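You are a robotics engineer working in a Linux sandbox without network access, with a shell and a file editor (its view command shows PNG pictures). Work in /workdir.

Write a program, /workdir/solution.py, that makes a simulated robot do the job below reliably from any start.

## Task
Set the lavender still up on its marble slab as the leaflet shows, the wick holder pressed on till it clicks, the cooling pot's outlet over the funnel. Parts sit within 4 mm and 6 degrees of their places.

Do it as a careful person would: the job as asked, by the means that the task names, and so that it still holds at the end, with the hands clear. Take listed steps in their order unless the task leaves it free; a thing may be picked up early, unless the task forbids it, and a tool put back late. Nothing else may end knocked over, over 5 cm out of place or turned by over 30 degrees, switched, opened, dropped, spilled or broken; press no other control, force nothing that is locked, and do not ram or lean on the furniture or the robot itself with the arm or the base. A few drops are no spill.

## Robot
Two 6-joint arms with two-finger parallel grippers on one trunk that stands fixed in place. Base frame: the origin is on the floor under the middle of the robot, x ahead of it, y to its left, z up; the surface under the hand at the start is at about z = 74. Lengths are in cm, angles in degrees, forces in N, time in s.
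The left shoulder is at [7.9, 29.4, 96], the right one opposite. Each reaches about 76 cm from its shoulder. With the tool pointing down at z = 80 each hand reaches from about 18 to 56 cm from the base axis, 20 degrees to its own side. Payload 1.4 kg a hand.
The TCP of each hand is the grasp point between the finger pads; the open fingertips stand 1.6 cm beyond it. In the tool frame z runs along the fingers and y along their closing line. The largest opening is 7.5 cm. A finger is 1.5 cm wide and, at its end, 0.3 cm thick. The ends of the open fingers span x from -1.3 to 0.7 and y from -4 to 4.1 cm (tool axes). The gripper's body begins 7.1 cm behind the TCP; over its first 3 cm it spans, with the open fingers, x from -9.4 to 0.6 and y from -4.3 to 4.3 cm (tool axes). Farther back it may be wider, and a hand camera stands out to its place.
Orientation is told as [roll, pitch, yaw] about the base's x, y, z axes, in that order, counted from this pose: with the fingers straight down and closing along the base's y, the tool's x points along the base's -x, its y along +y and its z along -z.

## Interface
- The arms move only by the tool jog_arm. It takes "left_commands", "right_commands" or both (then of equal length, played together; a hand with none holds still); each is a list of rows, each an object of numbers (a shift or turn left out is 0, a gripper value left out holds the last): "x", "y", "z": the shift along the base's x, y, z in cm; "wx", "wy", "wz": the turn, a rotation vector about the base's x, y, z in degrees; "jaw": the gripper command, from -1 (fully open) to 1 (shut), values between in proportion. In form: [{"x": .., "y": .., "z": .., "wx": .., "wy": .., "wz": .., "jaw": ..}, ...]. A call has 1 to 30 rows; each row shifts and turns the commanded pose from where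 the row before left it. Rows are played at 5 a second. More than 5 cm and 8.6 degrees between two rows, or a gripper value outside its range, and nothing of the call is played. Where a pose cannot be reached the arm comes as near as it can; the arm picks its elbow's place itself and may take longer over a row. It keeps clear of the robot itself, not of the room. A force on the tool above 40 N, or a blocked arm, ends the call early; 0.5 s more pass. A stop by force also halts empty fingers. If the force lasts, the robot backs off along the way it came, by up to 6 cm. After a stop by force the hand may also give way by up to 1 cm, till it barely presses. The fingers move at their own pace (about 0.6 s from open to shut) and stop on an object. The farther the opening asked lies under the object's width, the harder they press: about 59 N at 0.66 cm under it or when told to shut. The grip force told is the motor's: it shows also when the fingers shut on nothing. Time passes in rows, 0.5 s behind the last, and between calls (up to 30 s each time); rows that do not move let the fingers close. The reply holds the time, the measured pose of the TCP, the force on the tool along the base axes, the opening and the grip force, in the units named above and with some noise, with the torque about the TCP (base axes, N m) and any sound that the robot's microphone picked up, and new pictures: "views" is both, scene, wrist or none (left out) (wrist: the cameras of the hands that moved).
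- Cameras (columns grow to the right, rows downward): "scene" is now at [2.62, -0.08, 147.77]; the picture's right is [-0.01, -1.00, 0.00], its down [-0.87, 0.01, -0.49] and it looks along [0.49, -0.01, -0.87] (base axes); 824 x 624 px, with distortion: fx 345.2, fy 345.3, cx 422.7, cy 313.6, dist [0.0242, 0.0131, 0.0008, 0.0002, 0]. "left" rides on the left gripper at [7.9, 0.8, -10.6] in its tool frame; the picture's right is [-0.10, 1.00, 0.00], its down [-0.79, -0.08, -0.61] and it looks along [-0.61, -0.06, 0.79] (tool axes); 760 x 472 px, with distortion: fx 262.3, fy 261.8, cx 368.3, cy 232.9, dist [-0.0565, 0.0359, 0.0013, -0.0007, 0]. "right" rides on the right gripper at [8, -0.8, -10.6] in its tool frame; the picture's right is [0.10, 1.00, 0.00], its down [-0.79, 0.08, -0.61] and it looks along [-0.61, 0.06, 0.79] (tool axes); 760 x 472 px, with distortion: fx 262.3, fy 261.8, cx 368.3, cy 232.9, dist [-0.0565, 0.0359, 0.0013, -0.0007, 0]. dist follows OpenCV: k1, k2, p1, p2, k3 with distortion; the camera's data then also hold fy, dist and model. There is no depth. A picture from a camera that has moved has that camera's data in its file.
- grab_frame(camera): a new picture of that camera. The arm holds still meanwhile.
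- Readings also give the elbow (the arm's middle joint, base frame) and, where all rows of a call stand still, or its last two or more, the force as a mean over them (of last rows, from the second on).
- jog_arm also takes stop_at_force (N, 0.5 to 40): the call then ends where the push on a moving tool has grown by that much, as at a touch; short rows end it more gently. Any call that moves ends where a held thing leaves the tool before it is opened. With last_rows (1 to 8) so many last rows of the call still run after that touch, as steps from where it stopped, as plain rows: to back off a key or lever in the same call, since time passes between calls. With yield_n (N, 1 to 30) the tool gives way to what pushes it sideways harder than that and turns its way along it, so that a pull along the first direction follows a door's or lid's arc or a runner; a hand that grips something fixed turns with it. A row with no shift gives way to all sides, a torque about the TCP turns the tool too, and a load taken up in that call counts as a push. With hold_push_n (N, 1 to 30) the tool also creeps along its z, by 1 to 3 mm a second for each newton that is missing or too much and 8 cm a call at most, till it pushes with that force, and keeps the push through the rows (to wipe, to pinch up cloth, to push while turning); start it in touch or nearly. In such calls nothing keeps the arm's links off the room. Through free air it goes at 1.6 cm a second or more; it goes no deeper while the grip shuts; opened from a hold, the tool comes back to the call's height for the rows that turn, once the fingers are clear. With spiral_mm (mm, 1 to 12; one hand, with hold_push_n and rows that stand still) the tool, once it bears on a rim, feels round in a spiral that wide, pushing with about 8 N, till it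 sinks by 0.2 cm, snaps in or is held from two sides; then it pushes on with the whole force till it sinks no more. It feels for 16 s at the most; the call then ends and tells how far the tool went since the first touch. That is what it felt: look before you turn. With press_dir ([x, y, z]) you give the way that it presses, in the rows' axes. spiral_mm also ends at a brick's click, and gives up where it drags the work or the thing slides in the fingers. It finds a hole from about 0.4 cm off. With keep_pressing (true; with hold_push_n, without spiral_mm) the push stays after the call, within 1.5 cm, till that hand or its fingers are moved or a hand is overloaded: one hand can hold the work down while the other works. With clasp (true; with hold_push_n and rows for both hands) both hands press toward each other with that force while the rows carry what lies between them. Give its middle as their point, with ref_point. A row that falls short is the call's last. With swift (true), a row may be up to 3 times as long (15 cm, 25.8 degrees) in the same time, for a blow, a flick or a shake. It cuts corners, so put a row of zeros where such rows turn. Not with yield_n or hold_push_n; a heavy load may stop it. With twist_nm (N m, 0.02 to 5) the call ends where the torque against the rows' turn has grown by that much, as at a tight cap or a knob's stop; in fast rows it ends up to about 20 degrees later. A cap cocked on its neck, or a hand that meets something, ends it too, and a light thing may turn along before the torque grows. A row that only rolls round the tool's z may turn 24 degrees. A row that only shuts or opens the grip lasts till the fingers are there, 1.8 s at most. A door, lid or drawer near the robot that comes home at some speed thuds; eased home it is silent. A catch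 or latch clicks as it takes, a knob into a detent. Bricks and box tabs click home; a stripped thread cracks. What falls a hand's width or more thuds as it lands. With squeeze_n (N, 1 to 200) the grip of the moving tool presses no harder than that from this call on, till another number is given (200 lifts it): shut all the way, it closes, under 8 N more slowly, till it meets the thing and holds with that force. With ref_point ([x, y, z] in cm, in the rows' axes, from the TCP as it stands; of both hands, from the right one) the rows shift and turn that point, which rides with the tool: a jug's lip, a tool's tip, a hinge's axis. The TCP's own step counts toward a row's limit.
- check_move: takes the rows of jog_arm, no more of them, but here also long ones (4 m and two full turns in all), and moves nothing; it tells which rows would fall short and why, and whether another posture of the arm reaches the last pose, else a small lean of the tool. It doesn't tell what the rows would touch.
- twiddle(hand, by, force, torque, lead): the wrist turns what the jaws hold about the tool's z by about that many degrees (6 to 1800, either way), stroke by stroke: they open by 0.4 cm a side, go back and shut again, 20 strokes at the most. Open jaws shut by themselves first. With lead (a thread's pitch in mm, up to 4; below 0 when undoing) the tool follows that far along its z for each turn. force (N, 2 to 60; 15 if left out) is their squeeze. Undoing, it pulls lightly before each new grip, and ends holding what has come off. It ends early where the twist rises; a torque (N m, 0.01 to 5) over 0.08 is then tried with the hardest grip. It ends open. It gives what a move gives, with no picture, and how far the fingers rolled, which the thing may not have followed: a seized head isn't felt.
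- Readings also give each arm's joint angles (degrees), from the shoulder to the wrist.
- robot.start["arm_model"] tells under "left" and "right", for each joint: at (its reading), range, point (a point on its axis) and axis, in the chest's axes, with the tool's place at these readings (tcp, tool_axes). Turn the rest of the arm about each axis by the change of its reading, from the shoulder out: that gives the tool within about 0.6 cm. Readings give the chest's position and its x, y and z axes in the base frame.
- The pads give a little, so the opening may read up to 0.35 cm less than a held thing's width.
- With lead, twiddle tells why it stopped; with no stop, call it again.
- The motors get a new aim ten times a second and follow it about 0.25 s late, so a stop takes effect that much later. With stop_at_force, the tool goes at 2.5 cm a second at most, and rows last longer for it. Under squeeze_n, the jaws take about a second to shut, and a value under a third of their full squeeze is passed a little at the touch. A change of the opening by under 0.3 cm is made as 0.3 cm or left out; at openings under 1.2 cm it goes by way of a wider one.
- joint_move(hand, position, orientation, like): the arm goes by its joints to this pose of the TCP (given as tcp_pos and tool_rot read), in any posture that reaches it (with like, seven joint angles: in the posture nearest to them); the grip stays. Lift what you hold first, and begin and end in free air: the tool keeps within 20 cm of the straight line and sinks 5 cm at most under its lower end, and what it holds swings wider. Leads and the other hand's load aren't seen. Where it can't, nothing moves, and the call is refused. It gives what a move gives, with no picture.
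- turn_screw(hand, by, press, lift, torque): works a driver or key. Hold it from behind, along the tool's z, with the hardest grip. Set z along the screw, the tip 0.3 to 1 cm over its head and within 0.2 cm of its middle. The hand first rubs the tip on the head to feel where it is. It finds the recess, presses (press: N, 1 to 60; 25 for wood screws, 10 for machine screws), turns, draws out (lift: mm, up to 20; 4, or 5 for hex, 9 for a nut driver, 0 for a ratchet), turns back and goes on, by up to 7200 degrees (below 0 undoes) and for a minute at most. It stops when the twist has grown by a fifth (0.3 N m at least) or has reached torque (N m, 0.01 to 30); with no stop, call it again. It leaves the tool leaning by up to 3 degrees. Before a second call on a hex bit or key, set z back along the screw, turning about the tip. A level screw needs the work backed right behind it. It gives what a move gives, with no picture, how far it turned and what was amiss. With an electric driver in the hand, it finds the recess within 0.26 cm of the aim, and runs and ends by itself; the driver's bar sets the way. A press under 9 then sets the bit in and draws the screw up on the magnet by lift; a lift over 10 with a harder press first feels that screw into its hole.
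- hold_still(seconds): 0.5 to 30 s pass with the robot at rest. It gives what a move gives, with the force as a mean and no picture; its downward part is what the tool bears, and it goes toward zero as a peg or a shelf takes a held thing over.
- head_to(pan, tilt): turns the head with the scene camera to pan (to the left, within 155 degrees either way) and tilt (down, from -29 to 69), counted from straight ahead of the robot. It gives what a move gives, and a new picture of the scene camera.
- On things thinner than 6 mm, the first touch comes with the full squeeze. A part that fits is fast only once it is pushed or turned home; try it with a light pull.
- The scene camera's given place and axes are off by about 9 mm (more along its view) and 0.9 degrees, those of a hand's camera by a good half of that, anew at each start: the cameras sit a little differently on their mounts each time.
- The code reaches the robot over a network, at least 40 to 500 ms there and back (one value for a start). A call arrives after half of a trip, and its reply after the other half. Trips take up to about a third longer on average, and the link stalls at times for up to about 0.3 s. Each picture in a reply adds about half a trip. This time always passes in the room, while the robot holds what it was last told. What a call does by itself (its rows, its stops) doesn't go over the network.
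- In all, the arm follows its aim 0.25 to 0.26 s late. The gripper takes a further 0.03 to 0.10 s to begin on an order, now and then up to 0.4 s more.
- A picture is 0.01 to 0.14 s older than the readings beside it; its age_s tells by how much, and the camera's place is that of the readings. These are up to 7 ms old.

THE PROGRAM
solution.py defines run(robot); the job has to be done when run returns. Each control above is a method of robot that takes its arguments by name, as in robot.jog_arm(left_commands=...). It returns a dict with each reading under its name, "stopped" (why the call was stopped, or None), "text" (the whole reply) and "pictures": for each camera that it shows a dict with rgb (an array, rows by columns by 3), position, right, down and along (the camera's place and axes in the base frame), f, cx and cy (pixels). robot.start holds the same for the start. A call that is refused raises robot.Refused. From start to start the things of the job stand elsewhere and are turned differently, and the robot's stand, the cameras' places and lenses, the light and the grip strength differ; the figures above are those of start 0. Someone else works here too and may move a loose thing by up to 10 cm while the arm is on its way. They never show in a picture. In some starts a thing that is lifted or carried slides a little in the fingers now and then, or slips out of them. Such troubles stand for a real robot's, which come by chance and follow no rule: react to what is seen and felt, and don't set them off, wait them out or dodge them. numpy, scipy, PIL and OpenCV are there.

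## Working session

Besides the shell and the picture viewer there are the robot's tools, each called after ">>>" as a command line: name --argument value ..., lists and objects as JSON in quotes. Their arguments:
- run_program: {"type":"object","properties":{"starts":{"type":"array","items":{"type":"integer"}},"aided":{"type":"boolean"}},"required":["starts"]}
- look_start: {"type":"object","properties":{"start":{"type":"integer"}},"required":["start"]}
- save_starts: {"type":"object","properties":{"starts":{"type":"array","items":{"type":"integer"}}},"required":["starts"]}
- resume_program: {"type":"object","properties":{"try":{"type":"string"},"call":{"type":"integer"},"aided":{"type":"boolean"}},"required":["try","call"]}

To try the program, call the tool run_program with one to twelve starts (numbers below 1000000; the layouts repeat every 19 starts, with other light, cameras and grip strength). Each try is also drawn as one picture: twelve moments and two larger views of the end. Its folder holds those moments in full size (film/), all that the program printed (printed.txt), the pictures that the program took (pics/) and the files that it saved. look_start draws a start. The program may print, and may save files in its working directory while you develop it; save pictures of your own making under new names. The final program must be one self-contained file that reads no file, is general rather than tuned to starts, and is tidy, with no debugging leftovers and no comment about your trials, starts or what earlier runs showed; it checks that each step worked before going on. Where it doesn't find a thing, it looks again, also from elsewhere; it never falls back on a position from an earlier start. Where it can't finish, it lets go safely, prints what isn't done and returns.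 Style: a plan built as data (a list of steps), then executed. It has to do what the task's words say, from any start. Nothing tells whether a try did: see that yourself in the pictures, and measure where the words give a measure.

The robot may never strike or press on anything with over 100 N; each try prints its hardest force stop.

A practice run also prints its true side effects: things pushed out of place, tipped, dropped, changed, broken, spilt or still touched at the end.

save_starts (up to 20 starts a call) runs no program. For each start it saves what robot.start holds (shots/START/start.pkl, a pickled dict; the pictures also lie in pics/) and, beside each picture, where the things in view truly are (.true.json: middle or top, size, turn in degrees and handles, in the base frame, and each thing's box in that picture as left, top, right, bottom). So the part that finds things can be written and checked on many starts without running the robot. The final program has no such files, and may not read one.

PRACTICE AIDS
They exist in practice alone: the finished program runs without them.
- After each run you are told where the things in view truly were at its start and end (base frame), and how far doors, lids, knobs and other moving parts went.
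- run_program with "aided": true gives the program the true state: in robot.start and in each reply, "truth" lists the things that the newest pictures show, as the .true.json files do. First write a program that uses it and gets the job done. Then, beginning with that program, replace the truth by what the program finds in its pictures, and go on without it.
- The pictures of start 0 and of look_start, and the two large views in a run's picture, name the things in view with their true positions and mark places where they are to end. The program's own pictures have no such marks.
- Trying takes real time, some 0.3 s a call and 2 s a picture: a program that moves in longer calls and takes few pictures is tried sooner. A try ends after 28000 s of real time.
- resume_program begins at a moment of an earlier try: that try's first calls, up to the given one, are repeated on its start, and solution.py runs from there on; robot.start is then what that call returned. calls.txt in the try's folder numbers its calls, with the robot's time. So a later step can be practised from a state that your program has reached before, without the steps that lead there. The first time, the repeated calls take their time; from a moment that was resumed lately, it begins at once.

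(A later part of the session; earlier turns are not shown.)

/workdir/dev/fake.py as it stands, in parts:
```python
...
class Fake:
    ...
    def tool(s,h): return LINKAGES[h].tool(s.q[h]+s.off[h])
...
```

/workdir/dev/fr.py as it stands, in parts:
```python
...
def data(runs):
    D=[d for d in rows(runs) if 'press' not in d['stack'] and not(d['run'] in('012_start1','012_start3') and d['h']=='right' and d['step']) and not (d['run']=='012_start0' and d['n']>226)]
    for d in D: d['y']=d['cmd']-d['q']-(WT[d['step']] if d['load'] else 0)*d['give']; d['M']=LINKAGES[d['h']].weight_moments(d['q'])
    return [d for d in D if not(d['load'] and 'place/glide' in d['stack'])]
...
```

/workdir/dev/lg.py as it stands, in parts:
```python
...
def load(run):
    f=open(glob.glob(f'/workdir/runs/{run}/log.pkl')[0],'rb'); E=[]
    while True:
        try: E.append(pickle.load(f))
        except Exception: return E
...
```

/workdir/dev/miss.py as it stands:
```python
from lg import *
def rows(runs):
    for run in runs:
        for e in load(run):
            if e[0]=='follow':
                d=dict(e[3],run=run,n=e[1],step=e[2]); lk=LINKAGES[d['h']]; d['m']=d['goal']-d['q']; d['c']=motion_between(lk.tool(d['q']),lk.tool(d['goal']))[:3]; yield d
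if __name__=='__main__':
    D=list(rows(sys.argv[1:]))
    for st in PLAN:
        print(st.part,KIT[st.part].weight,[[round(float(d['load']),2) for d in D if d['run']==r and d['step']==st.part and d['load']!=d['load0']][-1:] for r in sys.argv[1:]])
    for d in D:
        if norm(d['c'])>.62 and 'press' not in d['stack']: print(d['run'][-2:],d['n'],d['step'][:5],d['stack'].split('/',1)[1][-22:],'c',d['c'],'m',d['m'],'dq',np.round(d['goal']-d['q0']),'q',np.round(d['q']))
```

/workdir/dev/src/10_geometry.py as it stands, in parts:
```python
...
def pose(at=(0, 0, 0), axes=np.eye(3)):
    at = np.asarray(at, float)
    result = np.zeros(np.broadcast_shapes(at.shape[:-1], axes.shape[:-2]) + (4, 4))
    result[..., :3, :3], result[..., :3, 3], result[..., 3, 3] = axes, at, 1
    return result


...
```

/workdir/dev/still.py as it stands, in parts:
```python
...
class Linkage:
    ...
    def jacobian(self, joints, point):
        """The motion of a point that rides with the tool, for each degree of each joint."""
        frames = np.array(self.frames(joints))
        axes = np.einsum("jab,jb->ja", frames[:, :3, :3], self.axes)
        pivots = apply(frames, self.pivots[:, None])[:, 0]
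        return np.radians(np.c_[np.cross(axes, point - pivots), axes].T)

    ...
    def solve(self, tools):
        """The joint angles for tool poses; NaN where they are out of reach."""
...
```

View /workdir/pics/a.png

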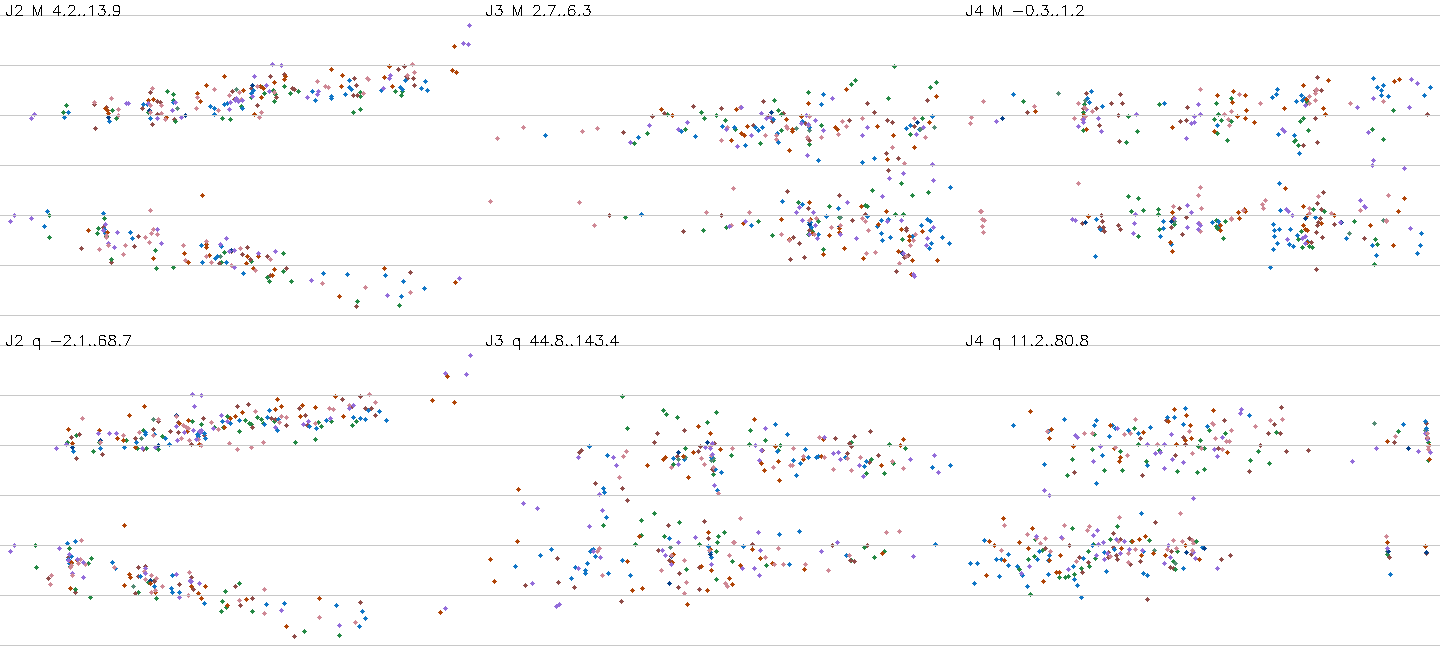

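```bash
cd /workdir/dev; export OMP_NUM_THREADS=1 OPENBLAS_NUM_THREADS=1; cat > t8.py <<'E'
from fr import *
D=data(['012_start0','012_start4'])
A=np.array([.36,.34,.55,1.1,1.0,.78]); B=np.array([0,.14,.09,0,0,0]); C=np.array([0,-.03,-.045,0,0,0])
for d in D:
    d['r']=np.where((d['q']-d['q0'])*d['sense']>.25,d['y']-d['sense']*(A+B*abs(d['M']))-C*d['M'],np.nan)
for d in D:
    if d['run']=='012_start4' and d['h']=='right' and d['n']>140: print(d['n'],d['stack'][-14:].rjust(14),d['sense'][1:4],'r',d['r'][1:4],'q',np.round(d['q'][1:4]),'dq',np.round(d['q']-d['q0'],1)[1:4])
R=np.array([d['r'] for d in D]); 
for a in range(6): print([round(float(np.nanmean(R[:,a]*R[:,b])/np.nanstd(R[:,a])/np.nanstd(R[:,b])),2) for b in range(6)],'auto',round(np.nanmean(R[1:,a]*R[:-1,a])/np.nanvar(R[:,a]),2))
X=[]
for e in load('012_start4'):
    if e[0]=='call':
        r=e[5]; h='right'; q=LINKAGES[h].solve(pose(r[h+'_tcp_pos'],Rotation.from_euler('xyz',r[h+'_tool_rot'],degrees=True).as_matrix()@POINTING_DOWN)); X.append(q-np.delete(r[h+'_joint angles'],2))
print(np.mean(X,0),np.std(X,0),abs(np.array(X)).max(0))
E
python t8.py
```

```text
141 out/pick/glide [-1. -1.  1.] r [-0.17  0.38 -0.27] q [40. 89. 39.] dq [-4.3 -3.6  8.1]
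142 lace/go/travel [1. 1. 1.] r [  nan  0.2  -0.26] q [ 25. 102.  40.] dq [-14.2  13.    0.9]
144 lace/trim/trim [ 1.  1. -1.] r [-0.2  nan  nan] q [ 27. 104.  37.] dq [0.6 0.  0. ]
145 lace/trim/trim [ 1.  1. -1.] r [nan nan nan] q [ 27. 104.  37.] dq [-0.  0. -0.]
146 lace/trim/trim [ 1.  1. -1.] r [nan nan nan] q [ 27. 104.  36.] dq [-0.  0. -0.]
149 /release/glide [-1. -1.  1.] r [ 0.22 -0.21  0.12] q [ 24. 101.  42.] dq [-4.4 -4.7  9. ]
150 pick/go/travel [ 1. -1. -1.] r [-0.14  0.21  0.09] q [47. 67. 41.] dq [ 23.7 -34.5  -0.6]
151 out/pick/glide [ 1.  1. -1.] r [ 0.05 -0.05  0.17] q [50. 71. 35.] dq [ 2.8  4.3 -6.6]
152 out/pick/glide [ 1.  1. -1.] r [ 0.1  -0.22  0.2 ] q [51. 72. 33.] dq [ 0.6  0.7 -1.1]
154 out/pick/glide [-1. -1.  1.] r [-0.2  0.7 -0.4] q [49. 66. 42.] dq [-2.3 -5.5  8.2]
155 lace/go/travel [ 1.  1. -1.] r [  nan  0.55 -0.38] q [ 26. 104.  26.] dq [-22.6  37.7 -15.7]
157 lace/trim/trim [ 1.  1. -1.] r [-0.05   nan   nan] q [ 27. 106.  23.] dq [ 0.7 -0.  -0.1]
158 lace/trim/trim [ 1.  1. -1.] r [nan nan nan] q [ 27. 106.  23.] dq [-0.1  0.1 -0.1]
163 /release/glide [-1. -1.  1.] r [-0.19  0.53 -0.44] q [ 24. 102.  30.] dq [-4.3 -5.3  9.8]
164 pick/go/travel [-1.  1.  1.] r [ 0.06 -0.05 -0.32] q [ -1. 135.  49.] dq [-25.4  32.5  18.7]
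165 out/pick/glide [ 1.  1. -1.] r [ 0.08  0.06 -0.  ] q [  5. 140.  37.] dq [  6.5   5.2 -11.3]
166 out/pick/glide [ 1.  1. -1.] r [ 0.14 -0.26  0.01] q [  7. 141.  35.] dq [ 1.4  0.9 -2. ]
167 _out/pick/trim [-1.  1. -1.] r [0.07  nan  nan] q [  6. 141.  35.] dq [-1.   0.  -0.2]
169 out/pick/glide [-1. -1.  1.] r [-0.08 -0.07 -0.18] q [ -2. 136.  48.] dq [-7.1 -5.5 12.8]
171 lace/go/travel [ 1. -1.  1.] r [-0.04  0.31 -0.43] q [26. 85. 69.] dq [ 28.2 -50.2  20.8]
173 lace/trim/trim [ 1.  1. -1.] r [-0.06   nan   nan] q [27. 88. 66.] dq [ 0.3 -0.1  0.1]
174 lace/trim/trim [ 1.  1. -1.] r [nan nan nan] q [27. 88. 66.] dq [-0.  0. -0.]
175 lace/trim/trim [ 1.  1. -1.] r [nan nan nan] q [27. 88. 66.] dq [ 0.  0. -0.]
176 lace/trim/trim [ 1.  1. -1.] r [nan nan nan] q [27. 88. 66.] dq [-0.  0. -0.]
181 /release/glide [-1. -1.  1.] r [ 0.15  0.05 -0.17] q [26. 82. 73.] dq [-1.8 -8.   9.9]
182 pick/go/travel [-1.  1. -1.] r [ 0.09  0.04 -0.14] q [  9. 118.  42.] dq [-16.5  36.1 -31.2]
183 out/pick/glide [ 1.  1. -1.] r [ 0.16 -0.16  0.15] q [ 13. 124.  31.] dq [  4.    5.6 -10.2]
184 out/pick/glide [ 1.  1. -1.] r [ 0.14 -0.38  0.29] q [ 14. 125.  30.] dq [ 1.1  0.9 -1.5]
185 _out/pick/trim [ 1.  1. -1.] r [nan nan nan] q [ 14. 125.  30.] dq [-0.   0.1 -0.2]
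187 out/pick/glide [-1. -1.  1.] r [-0.22  0.28 -0.58] q [  9. 119.  41.] dq [-5.1 -5.7 11. ]
188 lace/go/travel [1. 1. 1.] r [  nan   nan -0.45] q [ 9. 93. 44.] dq [ -0.2 -26.8   2.9]
190 lace/trim/trim [-0.78  1.   -1.  ] r [nan nan nan] q [ 9. 97. 40.] dq [-0.  0.  0.]
191 lace/trim/trim [-0.78  1.   -1.  ] r [nan nan nan] q [ 9. 97. 40.] dq [-0.  -0.   0.1]
192 lace/trim/trim [-0.78  1.   -1.  ] r [nan nan nan] q [ 9. 97. 40.] dq [-0.   0.1 -0.1]
199 /release/glide [-1. -1.  1.] r [ 0.3  -0.25  0.23] q [  8. 103.  33.] dq [-2.5 -7.7  9.9]
200 pick/go/travel [1. 1. 1.] r [0.4 nan nan] q [26. 99. 28.] dq [18.  -3.9 -5.3]
201 out/pick/glide [ 1.  1. -1.] r [ 0.2  -0.09 -0.33] q [ 30. 102.  20.] dq [ 4.2  3.8 -7.9]
202 out/pick/glide [ 1.  1. -1.] r [ 0.06  0.11 -0.46] q [ 31. 103.  19.] dq [ 0.9  0.5 -1.3]
204 out/pick/glide [-1. -1.  1.] r [ 0.19 -0.18  0.09] q [27. 99. 27.] dq [-4.3 -4.3  9. ]
205 lace/go/travel [ 1. -1. -1.] r [  nan -0.09   nan] q [26. 64. 48.] dq [ -1.  -35.2  20.7]
207 lace/trim/trim [-1.  1. -1.] r [  nan -1.13  1.02] q [26. 69. 45.] dq [-0.1  0.8 -0.6]
208 lace/trim/trim [-1. -1. -1.] r [nan nan nan] q [26. 69. 45.] dq [ 0.1 -0.2  0.1]
209 lace/trim/trim [-1. -1. -1.] r [ nan 0.13  nan] q [26. 68. 45.] dq [ 0.  -0.3  0. ]
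210 lace/trim/trim [-1. -1. -1.] r [nan nan nan] q [26. 68. 45.] dq [-0.  -0.1  0. ]
215 /release/glide [ 1. -1.  1.] r [ 0.55 -0.87  0.62] q [27. 59. 52.] dq [  1.6 -13.2  10.9]
216 pick/go/travel [ 1.  1. -1.] r [0.57  nan 0.39] q [65. 50. 31.] dq [ 37.6  -8.7 -21.8]
217 out/pick/glide [ 1.  1. -1.] r [ 0.55 -0.98  0.25] q [68. 52. 25.] dq [ 3.1  1.7 -5.5]
218 out/pick/glide [ 1. -1. -1.] r [0.91  nan 1.08] q [69. 52. 23.] dq [ 0.6  0.1 -1.7]
219 _out/pick/trim [ 1. -1. -1.] r [ nan  nan 1.19] q [69. 52. 23.] dq [ 0.2  0.4 -0.8]
220 _out/pick/trim [ 1.  1. -1.] r [  nan -1.08  0.27] q [69. 55. 21.] dq [-0.1  2.6 -1.2]
222 out/pick/glide [-1. -1.  1.] r [ 0.4  -0.41  0.04] q [65. 54. 27.] dq [-4.  -1.1  6. ]
224 lace/go/travel [-1.  1.  1.] r [ 0.27 -0.08  0.06] q [26. 64. 49.] dq [-39.2   9.9  22. ]
226 lace/trim/trim [ 1.  1. -1.] r [  nan -0.81   nan] q [25. 68. 46.] dq [ 0.1  0.3 -0.1]
227 lace/trim/trim [ 1.  1. -1.] r [  nan   nan -0.18] q [25. 68. 45.] dq [ 0.  -0.  -0.7]
228 lace/trim/trim [ 1.  1. -1.] r [nan nan nan] q [25. 68. 45.] dq [-0.  0. -0.]
229 lace/trim/trim [1. 1. 1.] r [nan nan nan] q [25. 68. 45.] dq [-0.1  0.1 -0. ]
233 /release/glide [ 1. -1.  1.] r [ 0.59 -0.82  0.52] q [26. 60. 52.] dq [  1.7 -13.3  11.1]
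234 park/go/travel [-1.  1.  1.] r [ 0.09  0.03 -0.24] q [ 7. 92. 81.] dq [-19.1  32.8  28.6]
[1.01, 0.16, 0.01, 0.16, 0.15, 0.76] auto -0.06
[0.16, 1.0, -0.64, 0.53, -0.16, 0.02] auto 0.36
[0.01, -0.64, 1.01, -0.75, 0.07, -0.04] auto 0.29
[0.16, 0.53, -0.75, 1.01, 0.02, 0.14] auto 0.41
[0.15, -0.16, 0.07, 0.02, 1.02, 0.13] auto 0.12
[0.76, 0.02, -0.04, 0.14, 0.13, 1.02] auto -0.17
[-0.   -0.   -0.    0.01  0.    0.  ] [0.03 0.05 0.07 0.06 0.04 0.04] [0.11 0.16 0.26 0.19 0.12 0.13]
```

```bash
cd /workdir/dev; export OMP_NUM_THREADS=1 OPENBLAS_NUM_THREADS=1; cat > t8.py <<'E'
from fr import *
D=data(['012_start0','012_start1','012_start3','012_start4'])
T=[d for d in D if 'trim' in d['stack']]
for j in range(6):
    x=np.array([((d['q']-d['q0'])*d['sense'])[j] for d in T if abs(d['goal']-d['q0'])[j]<.04]); u=np.array([(abs(d['goal']-d['q0'])[j],((d['q']-d['q0'])*d['sense'])[j]) for d in T if abs(d['goal']-d['q0'])[j]>=.04])
    print(j,len(x),'still: mean %.3f sd %.3f max %.2f'%(x.mean(),x.std(),x.max()),' used',len(u),[(lo,round(u[k,0].mean(),2),round(u[k,1].mean(),2),round((u[k,1]-u[k,0]).std(),2),k.sum()) for lo,hi in((0,.25),(.25,.5),(.5,1),(1,9)) for k in [(u[:,0]>=lo)&(u[:,0]<hi)] if k.sum()>2])
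# split the misses of fully sliding moves into Cartesian noise and joint noise
A=np.array([.36,.34,.55,1.1,1.0,.78]); B=np.array([0,.14,.09,0,0,0]); C=np.array([0,-.03,-.045,0,0,0])
from scipy.optimize import minimize
K=[]
for d in D:
    k=(d['q']-d['q0'])*d['sense']>.6
    if k.any(): lk=LINKAGES[d['h']]; K.append((d,k,np.linalg.inv(lk.jacobian(d['q'],lk.tool(d['q'])[:3,3]))))
def nll(x):
    s=0
    for d,k,Ji in K:
        r=(d['y']-d['sense']*(x[8:14]+np.r_[0,x[14:17],0,0]*abs(d['M']))-np.r_[0,x[17:20],0,0]*d['M'])[k]; S_=(np.diag(x[:6]**2)+x[6]**2*Ji[:,:3]@Ji[:,:3].T+np.radians(x[7])**2*Ji[:,3:]@Ji[:,3:].T)[np.ix_(k,k)]
        s+=r@np.linalg.solve(S_,r)+np.linalg.slogdet(S_)[1]
    return s
r=minimize(nll,np.r_[[.1]*6,.08,.05,A,B[1:4],C[1:4]],method='L-BFGS-B',options={'maxiter':40}); np.set_printoptions(precision=3); print(r.x[:8],r.x[8:14],r.x[14:17],r.x[17:])
E
python t8.py | sed 's/np.float64//g; s/np.int64//g'
```

```text
0 133 still: mean -0.002 sd 0.038 max 0.12  used 6 [(0.25, (0.36), (0.24), (0.1), (4))]
1 72 still: mean -0.012 sd 0.052 max 0.15  used 67 [(0, (0.23), (0.09), (0.09), (6)), (0.25, (0.37), (0.16), (0.16), (38)), (0.5, (0.62), (0.4), (0.28), (21))]
2 128 still: mean 0.041 sd 0.124 max 0.76  used 11 [(0.25, (0.41), (0.15), (0.27), (5)), (0.5, (0.64), (0.14), (0.17), (4))]
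3 108 still: mean 0.042 sd 0.136 max 0.75  used 31 [(0.25, (0.41), (0.3), (0.18), (8)), (0.5, (0.66), (0.54), (0.37), (23))]
4 87 still: mean -0.022 sd 0.058 max 0.12  used 52 [(0.25, (0.38), (0.24), (0.17), (15)), (0.5, (0.77), (0.61), (0.12), (13)), (1, (1.68), (1.55), (0.19), (24))]
5 29 still: mean -0.006 sd 0.032 max 0.05  used 110 [(0, (0.19), (0.1), (0.08), (11)), (0.25, (0.36), (0.27), (0.16), (24)), (0.5, (0.73), (0.59), (0.16), (29)), (1, (2.67), (2.52), (0.18), (46))]
[0.125 0.096 0.165 0.112 0.177 0.104 0.069 0.13 ] [0.365 0.397 0.595 1.045 1.01  0.792] [0.135 0.079 0.13 ] [-0.029 -0.04  -0.025]
```

```bash
cd /workdir/dev; wc -l kb.py bund.py kp.py; cat kb.py; cat kit7.txt | cut -c1-330
```

```text
   60 kb.py
   74 bund.py
   36 kp.py
  170 total
from kitfit import *
from multiprocessing import Pool
K=load(sys.argv[1]); V=views(); EY=pickle.load(open('ey.pkl','rb')); names=list(K); off=dict(zip(names,np.cumsum([0]+[len(K[n].x) for n in names]))); NK=sum(len(K[n].x) for n in names)
starts=[0,3,10]; PO={(s,n):NK+3*(a*len(names)+b) for a,s in enumerate(starts) for b,n in enumerate(names)}; N=NK+3*len(PO); dp=np.zeros(N)
def frame(s,n,F): d=dp[PO[s,n]:PO[s,n]+3]; return nudged(F,np.array([d[0],d[1],0,0,0,d[2]]))
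def one(a):
    i,widths,full=a
    e=V[i]; v=make(e,EY.get(i)); B={n:(K[n].part,frame(e[0],n,F)) for n,F in e[4].items() if n in K}
    occ={n:(S.KIT[n],F) for n,F in e[4].items() if n not in K and n!='pipe'}
    O={}
    for n,(p,F) in B.items():
        if norm(apply(F,p.middle)[0]-v.eye[:3,3])>(45 if n=='slab' else 38): continue
        o=Outline(v,p,F,[b for m,b in {**B,**occ}.items() if m!=n])
        if len(o.rows)>10: O[n]=o
    if not O: return None
    for w in widths:
        D={n:o.drawn(B[n][1]) for n,o in O.items()}; P=np.vstack([d[0] for d in D.values()]); Nn=np.vstack([d[1] for d in D.values()]); W=np.concatenate([o.weights for o in O.values()])
        J=np.vstack([-D[n][2]@carried(B[n][1][:3,3]-v.eye[:3,3]) for n in O]); of,st=v.peaks(P,Nn,int(2*w+2)); d=np.zeros(6); pr=np.diag(1/np.array([.5,.5,.5,.02,.02,.02])**2)
        for _ in range(4):
            r,c=nearest_edges(of,st,J@d,w); tr=W*c/(1+((r-J@d)/(.6*w))**2)**2; d=np.linalg.solve((J.T*tr)@J/w**2+pr,(J.T*tr)@r/w**2)
        v.eye=nudged(v.eye,d)
    q=tr.sum()/W.sum()
    if not full or q<.3: return i,v.eye,q,0,0,{}
    A=np.zeros((len(P),N)); k=0; res=r-J@d; stat={}
    for n,o in O.items():
        F=B[n][1]; m=len(o.rows); pull=D[n][2][:,:3]@F[:3,:3]; A[k:k+m,PO[e[0],n]:PO[e[0],n]+3]=D[n][2][:,[0,1,5]]
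        # match the rows with the unhidden raw edge points
        eye=o.eye; gap=o.gap; X=raw(K[n].part.shapes,eye,gap); from scipy.spatial import cKDTree
        idx=cKDTree(X).query(o.rows[:,:3])[1]
        for j,sh in enumerate(K[n].pert):
            Y=raw(sh,eye,gap)
            if Y.shape==X.shape: A[k:k+m,off[n]+j]=np.clip((((Y-X)[idx]/1e-6)*pull).sum(1),-60,60)
        stat[n]=np.array([tr[k:k+m].sum(),W[k:k+m].sum()]); k+=m
    Hc=np.linalg.inv((J.T*tr)@J+pr*.1); C=(A.T*tr)@J
    return i,v.eye,q,(A.T*tr)@A-C@Hc@C.T,(A.T*tr)@res-C@Hc@((J.T*tr)@res),stat
def init(i):
    e=V[i]; v=make(e); O=[(Outline(v,K[n].part,F),F) for n,F in e[4].items() if n in K and norm(F[:3,3]-v.eye[:3,3])<45]; O=[(o,F) for o,F in O if len(o.rows)>10]
    if not O: return None
    D=[o.drawn(F) for o,F in O]; P=np.vstack([d[0] for d in D]); sc=v.overlap(P,np.vstack([d[1] for d in D]),np.concatenate([o.weights for o,F in O]),25)
    b=np.array(np.unravel_index(sc.argmax(),sc.shape))[::-1]-25; a,c=v.rays(np.array([P.mean(0),P.mean(0)+b])); return nudged(v.eye,np.r_[0,0,0,np.cross(c,a)])
if os.path.exists('dp.pkl'): dp[NK:]=pickle.load(open('dp.pkl','rb'))
if len(EY)<100:
    with Pool(2) as p:
        I=[i for i in range(len(V)) if i not in EY]
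        for i,T in zip(I,p.map(init,I)):
            if T is not None: EY[i]=T
    with Pool(2) as p:
        for r in p.map(one,[(i,(8,5,3,2),False) for i in EY]):
            if r: EY[r[0]]=r[1]
for w in eval(sys.argv[3]):
    with Pool(2) as p: R=[r for r in p.map(one,[(i,(2*w,w*1.4,w),True) for i in EY if V[i][5]!='slab' or i%3==0]) if r]
    H=sum(r[3] for r in R); g=sum(r[4] for r in R); stat={n:sum(r[5].get(n,0) for r in R) for n in names}
    for r in R: EY[r[0]]=r[1]
    x=np.r_[np.concatenate([K[n].x-K[n].x0 for n in names]),dp[NK:]]; pr=1/np.r_[np.full(NK,.02),np.tile([.01,.01,.003],len(PO))]**2*.1
    d=np.linalg.solve(H+np.diag(pr),g-pr*x); dp[NK:]+=d[NK:]
    for n in names: K[n].x+=d[off[n]:off[n]+len(K[n].x)]; K[n].update()
    print(w,'q',np.percentile([r[2] for r in R],[5,25,50,75]),'bad',[r[0] for r in R if r[2]<.3],{n[:4]:round(float(s[0]/s[1]),2) for n,s in stat.items()},flush=True)
sd=np.sqrt(np.diag(np.linalg.inv(H+np.diag(pr))))*3
for n in names: print(n,' '.join(f'{k}>{x:.2f}'+('?' if s>.04 else '') for k,x,s in zip(K[n].keys,K[n].x,sd[off[n]:])))
open(sys.argv[2],'w').write('\n'.join(K[n].out() for n in names)); pickle.dump(EY,open('ey.pkl','wb')); pickle.dump(dp[NK:],open('dp.pkl','wb'))
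pipe: [Lathe("brass", [(0, z5.884), (1.05, z5.884, 0), (1.05, z6.256), (r0.769, z6.256, 0), (r0.769, 9.5), (r0.498, 9.5, 0.5), (r0.498, 8.2), (0, 8.2)]), Lathe("brass", [(0, z1.136), (1.05, z1.136), (1.05, z1.632), (0, z1.632)], pose((13.5, 0, 0)))] + tube("copper", [(0.3, z7.157), (a4.521, z7.896), (a10.357, z6.189), (a13.113, 
slab: [Block("white", (-a15.469, -a6.774, 0), (a15.469, a6.774, z1.191), crease=0.6), ring("brass", r2.426, r3.568, z1.191, z1.853, -9.3), ring("brass", r2.969, r3.215, z1.191, z1.853, 4.2), ring("brass", r2.280, r2.509, z1.191, z1.853, a11.430)]
burner: [Lathe("brass", [(0, 0), (2.05, 0), (2.2, 0.15, 0), (2.2, z2.077), (r1.788, z2.396), (0.6, z2.396, 0.5), (0.6, 3.08, 0), (0.48, 3.2, 0.4), (0, 3.2)])]
pot: [Lathe("copper", [(0, 0), (1.9, 0), (1.9, z0.580, 0), (r3.405, z0.580), (r3.405, 7.2), (r3.518, 7.5), (r3.197, 7.5, 1), (3.13, 7.2), (3.13, 1.0, 0), (0, 1.0)])] + tube("brass", [(3.3, z1.920), (a6.905, z1.716), (a7.200, z1.455), (a7.206, 1.0)], 0.3)
```

```bash
cd /workdir/dev && ls -la . src && cat build.sh && wc -l src/*.py && cat src/00*.py src/10_geometry.py 2>/dev/null
```

```text
.:
total 276072
drwxr-xr-x 4 agent agent      4096 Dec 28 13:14 .
drwxr-xr-x 7 agent agent      4096 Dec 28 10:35 ..
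drwxr-xr-x 2 agent agent      4096 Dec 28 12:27 __pycache__
-rw-r--r-- 1 agent agent       909 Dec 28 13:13 acc.py
-rwxr-xr-x 1 agent agent        53 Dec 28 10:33 build.sh
-rw-r--r-- 1 agent agent      4516 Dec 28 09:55 bund.py
-rw-r--r-- 1 agent agent    106234 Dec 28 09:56 cal1.pkl
-rw-r--r-- 1 agent agent       196 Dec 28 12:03 cmd.pkl
-rw-r--r-- 1 agent agent      1159 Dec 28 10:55 dp.pkl
-rw-r--r-- 1 agent agent      4820 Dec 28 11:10 eh.pkl
-rw-r--r-- 1 agent agent     43300 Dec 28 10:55 ey.pkl
-rw-r--r-- 1 agent agent     43233 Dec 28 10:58 ey2.pkl
-rw-r--r-- 1 agent agent      6459 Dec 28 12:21 fake.py
-rw-r--r-- 1 agent agent      1897 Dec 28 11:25 feas.py
-rw-r--r-- 1 agent agent      3542 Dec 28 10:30 fing.py
-rw-r--r-- 1 agent agent      1809 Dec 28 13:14 fr.py
-rw-r--r-- 1 agent agent      2856 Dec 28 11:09 heads.py
-rw-r--r-- 1 agent agent      4253 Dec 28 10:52 kb.py
-rw-r--r-- 1 agent agent       825 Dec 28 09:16 kin0.py
-rw-r--r-- 1 agent agent      2742 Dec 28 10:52 kit0.txt
-rw-r--r-- 1 agent agent      3090 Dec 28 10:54 kit1.txt
-rw-r--r-- 1 agent agent      3000 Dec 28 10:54 kit2.txt
-rw-r--r-- 1 agent agent      3000 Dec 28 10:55 kit3.txt
-rw-r--r-- 1 agent agent      2501 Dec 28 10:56 kit4.txt
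-rw-r--r-- 1 agent agent      2681 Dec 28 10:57 kit5.txt
-rw-r--r-- 1 agent agent      1096 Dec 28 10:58 kit6.txt
-rw-r--r-- 1 agent agent      1208 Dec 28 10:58 kit7.txt
-rw-r--r-- 1 agent agent      2481 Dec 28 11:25 kitfit.py
-rw-r--r-- 1 agent agent      2776 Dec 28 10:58 kp.py
-rw-r--r-- 1 agent agent      1124 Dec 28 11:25 lay.py
-rw-r--r-- 1 agent agent      2510 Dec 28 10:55 lens.py
-rw-r--r-- 1 agent agent      2874 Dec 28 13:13 lg.py
-rw-r--r-- 1 agent agent      2202 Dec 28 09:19 lib0.py
-rw-r--r-- 1 agent agent      2983 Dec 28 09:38 lib1.py
-rw-r--r-- 1 agent agent      2309 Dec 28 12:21 logger.py
-rw-r--r-- 1 agent agent    358848 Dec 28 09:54 mask_0_left.npy
-rw-r--r-- 1 agent agent    358848 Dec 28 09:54 mask_0_right.npy
-rw-r--r-- 1 agent agent    358848 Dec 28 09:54 mask_10_left.npy
-rw-r--r-- 1 agent agent    358848 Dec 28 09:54 mask_10_right.npy
-rw-r--r-- 1 agent agent    358848 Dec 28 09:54 mask_3_left.npy
-rw-r--r-- 1 agent agent    358848 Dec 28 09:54 mask_3_right.npy
-rw-r--r-- 1 agent agent       762 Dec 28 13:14 miss.py
-rw-r--r-- 1 agent agent      1106 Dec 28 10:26 mk5.py
-rw-r--r-- 1 agent agent       728 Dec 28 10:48 mk9.py
-rw-r--r-- 1 agent agent       452 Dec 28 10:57 ov.py
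-rw-r--r-- 1 agent agent       891 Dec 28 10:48 side.py
-rw-r--r-- 1 agent agent     14152 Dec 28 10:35 sideplan.pkl
-rw-r--r-- 1 agent agent      3123 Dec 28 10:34 sideplan.py
drwxr-xr-x 2 agent agent      4096 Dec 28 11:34 src
-rw-r--r-- 1 agent agent      1439 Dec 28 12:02 stiff.py
-rw-r--r-- 1 agent agent     87661 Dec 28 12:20 still.py
-rw-r--r-- 1 agent agent      1308 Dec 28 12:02 sv.py
-rw-r--r-- 1 agent agent       660 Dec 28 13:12 sz.py
-rw-r--r-- 1 agent agent      1204 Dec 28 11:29 t.py
-rw-r--r-- 1 agent agent      2249 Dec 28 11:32 t2.py
-rw-r--r-- 1 agent agent       602 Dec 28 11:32 t3.py
-rw-r--r-- 1 agent agent       412 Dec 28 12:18 t4.py
-rw-r--r-- 1 agent agent       879 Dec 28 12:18 t5.py
-rw-r--r-- 1 agent agent       782 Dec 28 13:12 t6.py
-rw-r--r-- 1 agent agent       439 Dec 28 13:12 t7.py
-rw-r--r-- 1 agent agent      1520 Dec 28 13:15 t8.py
-rw-r--r-- 1 agent agent       933 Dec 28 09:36 v1.py
-rw-r--r-- 1 agent agent 204605764 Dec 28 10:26 v5.pkl
-rw-r--r-- 1 agent agent  75382519 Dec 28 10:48 v9.pkl
-rw-r--r-- 1 agent agent      9321 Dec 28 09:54 vis0.py

src:
total 108
drwxr-xr-x 2 agent agent  4096 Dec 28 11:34 .
drwxr-xr-x 4 agent agent  4096 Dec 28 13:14 ..
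-rw-r--r-- 1 agent agent 11957 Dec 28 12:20 10_geometry.py
-rw-r--r-- 1 agent agent  6341 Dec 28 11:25 20_arm.py
-rw-r--r-- 1 agent agent  7614 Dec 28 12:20 30_kit.py
-rw-r--r-- 1 agent agent 12067 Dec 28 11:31 40_sight.py
-rw-r--r-- 1 agent agent  4545 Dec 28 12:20 42_fit.py
-rw-r--r-- 1 agent agent  5879 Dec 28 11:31 45_find.py
-rw-r--r-- 1 agent agent  6585 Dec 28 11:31 50_belief.py
-rw-r--r-- 1 agent agent  3843 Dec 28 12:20 55_scene.py
-rw-r--r-- 1 agent agent  8131 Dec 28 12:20 60_control.py
-rw-r--r-- 1 agent agent  5135 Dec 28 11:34 70_plan.py
-rw-r--r-- 1 agent agent  3791 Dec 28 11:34 72_grips.py
-rw-r--r-- 1 agent agent 11773 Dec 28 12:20 80_job.py
#!/bin/bash
cd /workdir/dev; cat src/*.py > still.py
  281 src/10_geometry.py
  116 src/20_arm.py
  156 src/30_kit.py
  221 src/40_sight.py
   95 src/42_fit.py
  110 src/45_find.py
  131 src/50_belief.py
   85 src/55_scene.py
  156 src/60_control.py
   95 src/70_plan.py
   86 src/72_grips.py
  262 src/80_job.py
 1794 total
"""Sets the lavender still up on its marble slab, step by step as the leaflet shows.

The head camera finds the parts by colour and outline. The hand cameras then fit the edges of
the parts' shapes; a Kalman filter turns these fits into the poses of the parts and into the
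errors of the arms and cameras. Every part is gripped, carried along a checked route, lined up
with its seat by sight, set down and looked at again before the next one is begun.

Lengths are in cm. Poses are 4 x 4 matrices, joint angles are in degrees.
"""
from contextlib import suppress
from dataclasses import dataclass, replace
from functools import cached_property
from itertools import islice, product

import cv2
import numpy as np
from numpy.lib.stride_tricks import sliding_window_view
from scipy.linalg import block_diag
from scipy.ndimage import gaussian_filter1d, map_coordinates
from scipy.optimize import linear_sum_assignment
from scipy.sparse.csgraph import dijkstra
from scipy.spatial.transform import Rotation

TABLE = 74.0
UP = np.array([0.0, 0.0, 1.0])


class Trouble(Exception):
    """An action did not work; the step may be tried again."""


# ------------------------------------------------------------------------------ rigid motions

def norm(v):
    return np.sqrt(np.sum(np.square(v), axis=-1))


def unit(v):
    return v / (norm(v)[..., None] + 1e-12)


def skew(v):
    return np.array([[0, -v[2], v[1]], [v[2], 0, -v[0]], [-v[1], v[0], 0]], float)


def rotation(vector):
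    return cv2.Rodrigues(np.asarray(vector, float))[0]


def rotation_vector(matrix):
    return Rotation.from_matrix(matrix).as_rotvec()


def pose(at=(0, 0, 0), axes=np.eye(3)):
    at = np.asarray(at, float)
    result = np.zeros(np.broadcast_shapes(at.shape[:-1], axes.shape[:-2]) + (4, 4))
    result[..., :3, :3], result[..., :3, 3], result[..., 3, 3] = axes, at, 1
    return result


def about(axis, degrees):
    """Rotation matrices about one axis, for one angle or many."""
    angle, k = np.radians(degrees)[..., None, None], skew(axis)
    return np.eye(3) + np.sin(angle) * k + (1 - np.cos(angle)) * (k @ k)


def standing(at, yaw=0.0):
    return pose(at, about(UP, yaw))


def raised(frames, height):
    result = frames + np.zeros(np.shape(height) + (4, 4))
    result[..., 2, 3] += height
    return result


def apply(frame, points):
    return points @ np.swapaxes(frame[..., :3, :3], -1, -2) + frame[..., None, :3, 3]


def local(frame, points):
    return (points - frame[:3, 3]) @ frame[:3, :3]


def nudged(frame, motion):
    """The frame shifted by motion[:3] and turned by motion[3:] about its own origin."""
    return pose(frame[:3, 3] + motion[:3], rotation(motion[3:]) @ frame[:3, :3])


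def motion_between(start, end):
    return np.r_[end[:3, 3] - start[:3, 3], rotation_vector(end[:3, :3] @ start[:3, :3].T)]


def carried(lever):
    """Maps the small motion of a point of a rigid body to that of a point a lever further."""
    result = np.eye(6)
    result[:3, 3:] = -skew(lever)
    return result


def heading(vector):
    return np.degrees(np.arctan2(vector[..., 1], vector[..., 0]))


def lean(frame):
    return np.degrees(np.arccos(np.clip(frame[..., 2, 2], -1, 1)))


def wrapped(angle, period=360.0):
    return (angle + period / 2) % period - period / 2


# ------------------------------------------------------------------------------------- shapes

AT_FOOT = 0.3
GRAZING = 0.7


class Lathe:
    """A body of revolution. Its profile runs anticlockwise through (r, z) or (r, z, weight).

    The weight tells how well the crease at that corner shows in pictures; unless it is given,
    only sharp corners show. Outlines always show, but shadows blur them at the foot.
    """
    CELL, BORDER = 0.1, 11.0

    def __init__(self, paint, profile, frame=np.eye(4), clarity=1.0):
        self.paint, self.frame, self.clarity = paint, frame, clarity
        self.rz = np.array([corner[:2] for corner in profile], float)
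        self.run = np.diff(self.rz, axis=0)
        self.normal = unit(self.run[:, ::-1] * [1, -1])
        around = np.vstack([self.normal[-1], self.normal, self.normal[0]])
        sharp = np.sum(around[:-1] * around[1:], axis=1) < 0.5
        self.crease = np.array([c[2] if len(c) > 2 else s for c, s in zip(profile, sharp)], float)
        self.floor = self.rz[:, 1].min() - self.BORDER
        self.field = None

    def edges(self, eye, gap):
        """Points, directions and weights of the creases and outlines that face the eye."""
        reach, azimuth = np.hypot(eye[0], eye[1]), np.arctan2(eye[1], eye[0])
        level = np.sum(self.normal * (self.rz[:-1] - [0, eye[2]]), axis=1)
        rows = [np.zeros((0, 7))]
        for i, (r, z) in enumerate(self.rz[:-1]):
            if r > 0 and self.crease[i] >= 0:
                count = max(12, int(2 * np.pi * r / gap))
                a = (np.arange(count) + 0.5) * 2 * np.pi / count
                before, after = (self.normal[j, 0] * reach * np.cos(a) > level[j] for j in (i - 1, i))
                weight = ((before ^ after) + (before & after) * self.crease[i]) * (1 if z else AT_FOOT)
                cos, sin = np.cos(a + azimuth), np.sin(a + azimuth)
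                rows.append(np.c_[r * cos, r * sin, z + 0 * a, -sin, cos, 0 * a, weight])
            if abs(level[i]) < self.normal[i, 0] * reach:
                count = max(1, round(norm(self.run[i]) / gap))
                rs, zs = (self.rz[i] + (np.arange(count)[:, None] + 0.5) / count * self.run[i]).T
                dr, dz = unit(self.run[i])
                for a in azimuth + np.array([1, -1]) * np.arccos(level[i] / (self.normal[i, 0] * reach)):
                    tail = np.tile([dr * np.cos(a), dr * np.sin(a), dz, GRAZING], (count, 1))
                    rows.append(np.c_[rs * np.cos(a), rs * np.sin(a), zs, tail])
        return np.vstack(rows)

    def hides(self, points, eye):
        ray, length = unit(eye - points), norm(eye - points)[:, None]
        rise = np.where(abs(self.run[:, 1]) < 1e-4, 1e-4, self.run[:, 1])
        slope = self.run[:, 0] / rise
        r0, r1 = self.rz[:-1, 0] + slope * (points[:, 2:] - self.rz[:-1, 1]), slope * ray[:, 2:]
        a = np.sum(ray[:, :2] ** 2, axis=1)[:, None] - r1 * r1 + 1e-12
        b = np.sum(points[:, :2] * ray[:, :2], axis=1)[:, None] - r0 * r1
        square = b * b - a * (np.sum(points[:, :2] ** 2, axis=1)[:, None] - r0 * r0)
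        hit = np.zeros(len(points), bool)
        for sign in (1, -1):
            t = (sign * np.sqrt(np.maximum(square, 0)) - b) / a
            share = (points[:, 2:] + t * ray[:, 2:] - self.rz[:-1, 1]) / rise
            hit |= ((square > 1e-7) & (t > 0.06) & (t < length) & (share >= 0) & (share <= 1)).any(1)
        return hit

    def distance(self, points):
        if self.field is None:
            corners = (self.rz - [0, self.floor]) / self.CELL
            inside = np.zeros(np.ceil(corners.max(0) + self.BORDER / self.CELL).astype(int)[::-1], np.uint8)
            cv2.fillPoly(inside, [np.round(corners * 16).astype(np.int32)], 1, shift=4)
            self.field = self.CELL * (cv2.distanceTransform(1 - inside, cv2.DIST_L2, 0)
                                      - cv2.distanceTransform(inside, cv2.DIST_L2, 0))
        cells = np.array([points[:, 2] - self.floor, norm(points[:, :2])]) / self.CELL
        return map_coordinates(self.field, cells, order=1, mode="nearest")

    def skin(self, gap):
        """Points spread over the surface."""
        rows = []
        for corner, run in zip(self.rz, self.run):
            count = int(norm(run) / gap) + 1
            for r, z in corner + (np.arange(count)[:, None] + 0.5) / count * run:
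                a = np.linspace(0, 2 * np.pi, int(2 * np.pi * r / gap) + 3, endpoint=False) + 7 * z
                rows.append(np.c_[r * np.cos(a), r * np.sin(a), z + 0 * a])
        return np.vstack(rows)


def rod(paint, start, end, radius):
    run = np.subtract(end, start, dtype=float)
    axis = np.cross(UP, run)
    frame = pose(start, rotation(unit(axis + [1e-9, 0, 0]) * np.arctan2(norm(axis), run[2])))
    return Lathe(paint, [(0, 0), (radius, 0, -1), (radius, norm(run), -1), (0, norm(run))], frame)


def tube(paint, bends, radius):
    return [rod(paint, (a[0], 0, a[1]), (b[0], 0, b[1]), radius) for a, b in zip(bends, bends[1:])]


def ring(paint, inner, outer, low, high, x=0.0, crease=1.0, clarity=1.0):
    corners = [(inner, low), (outer, low), (outer, high), (inner, high), (inner, low)]
    return Lathe(paint, [(r, z, crease) for r, z in corners], pose((x, 0, 0)), clarity)


class Block:
    """A box between two corners."""

    def __init__(self, paint, low, high, frame=np.eye(4), crease=1.0, clarity=1.0):
        self.paint, self.frame, self.crease, self.clarity = paint, frame, crease, clarity
        self.low, self.high = np.array(low, float), np.array(high, float)

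    def edges(self, eye, gap):
        rows = []
        faces = ((self.low, eye < self.low), (self.high, eye > self.high))
        for axis, (first, first_shows), (second, second_shows) in product(range(3), faces, faces):
            start, direction = self.low.copy(), np.eye(3)[axis]
            start[axis - 1], start[axis - 2] = first[axis - 1], second[axis - 2]
            length = (self.high - self.low)[axis]
            count = int(length / gap) + 1
            points = start + (np.arange(count)[:, None] + 0.5) / count * length * direction
            weight = (0, 1, self.crease)[int(first_shows[axis - 1]) + int(second_shows[axis - 2])]
            rows.append(np.c_[points, np.tile(np.r_[direction, weight * (1 if start[2] else AT_FOOT)], (count, 1))])
        return np.vstack(rows)

    def hides(self, points, eye):
        ray = eye - points + 1e-9
        a, b = (self.low + 0.02 - points) / ray, (self.high - 0.02 - points) / ray
        enter, leave = np.minimum(a, b).max(1), np.maximum(a, b).min(1)
        return (enter < leave) & (leave > 0) & (enter < 1)

    def distance(self, points):
        beyond = np.maximum(self.low - points, points - self.high)
        return norm(np.maximum(beyond, 0)) + np.minimum(beyond.max(1), 0)

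    def skin(self, gap):
        ticks = [np.linspace(a, b, int((b - a) / gap) + 2) for a, b in zip(self.low, self.high)]
        points = np.array(list(product(*ticks)))
        return points[self.distance(points) > -1e-6]


class Part:
    """A rigid thing made of shapes, with the ways in which it may be gripped.

    Its origin lies under its upright axis. Turning it about that axis by `period` degrees
    changes nothing; 0 stands for a round part. It is found by its `paint` around the point
    `mark`, and it goes into its seat by its `feet`. Its `weight` is in N.
    """

    def __init__(self, paint, shapes, grips=(), weight=0.0, period=0, feet=((0, 0, 0),), mark=None):
        self.paint, self.shapes, self.grips, self.weight, self.period = paint, shapes, grips, weight, period
        self.feet = np.array(feet, float)
        self.skin = np.vstack([apply(shape.frame, shape.skin(1.5)) for shape in shapes])
        self.height = self.skin[:, 2].max()
        self.middle = (self.skin.min(0) + self.skin.max(0)) / 2
        self.radius = norm(self.skin - self.middle).max()
        self.mark = self.middle if mark is None else np.array(mark, float)

    def edges(self, eye, gap):
        rows = []
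        for shape in self.shapes:
            found = shape.edges(local(shape.frame, eye), gap)
            rows.append(np.c_[apply(shape.frame, found[:, :3]), found[:, 3:6] @ shape.frame[:3, :3].T,
                              found[:, 6] * shape.clarity])
        rows = np.vstack(rows)
        rows = rows[rows[:, 6] > 0.01]
        return rows[~self.hides(rows[:, :3], eye)]

    def hides(self, points, eye):
        return np.any([s.hides(local(s.frame, points), local(s.frame, eye)) for s in self.shapes], axis=0)

    def distance(self, points):
        return np.min([s.distance(local(s.frame, points)) for s in self.shapes], axis=0)
```

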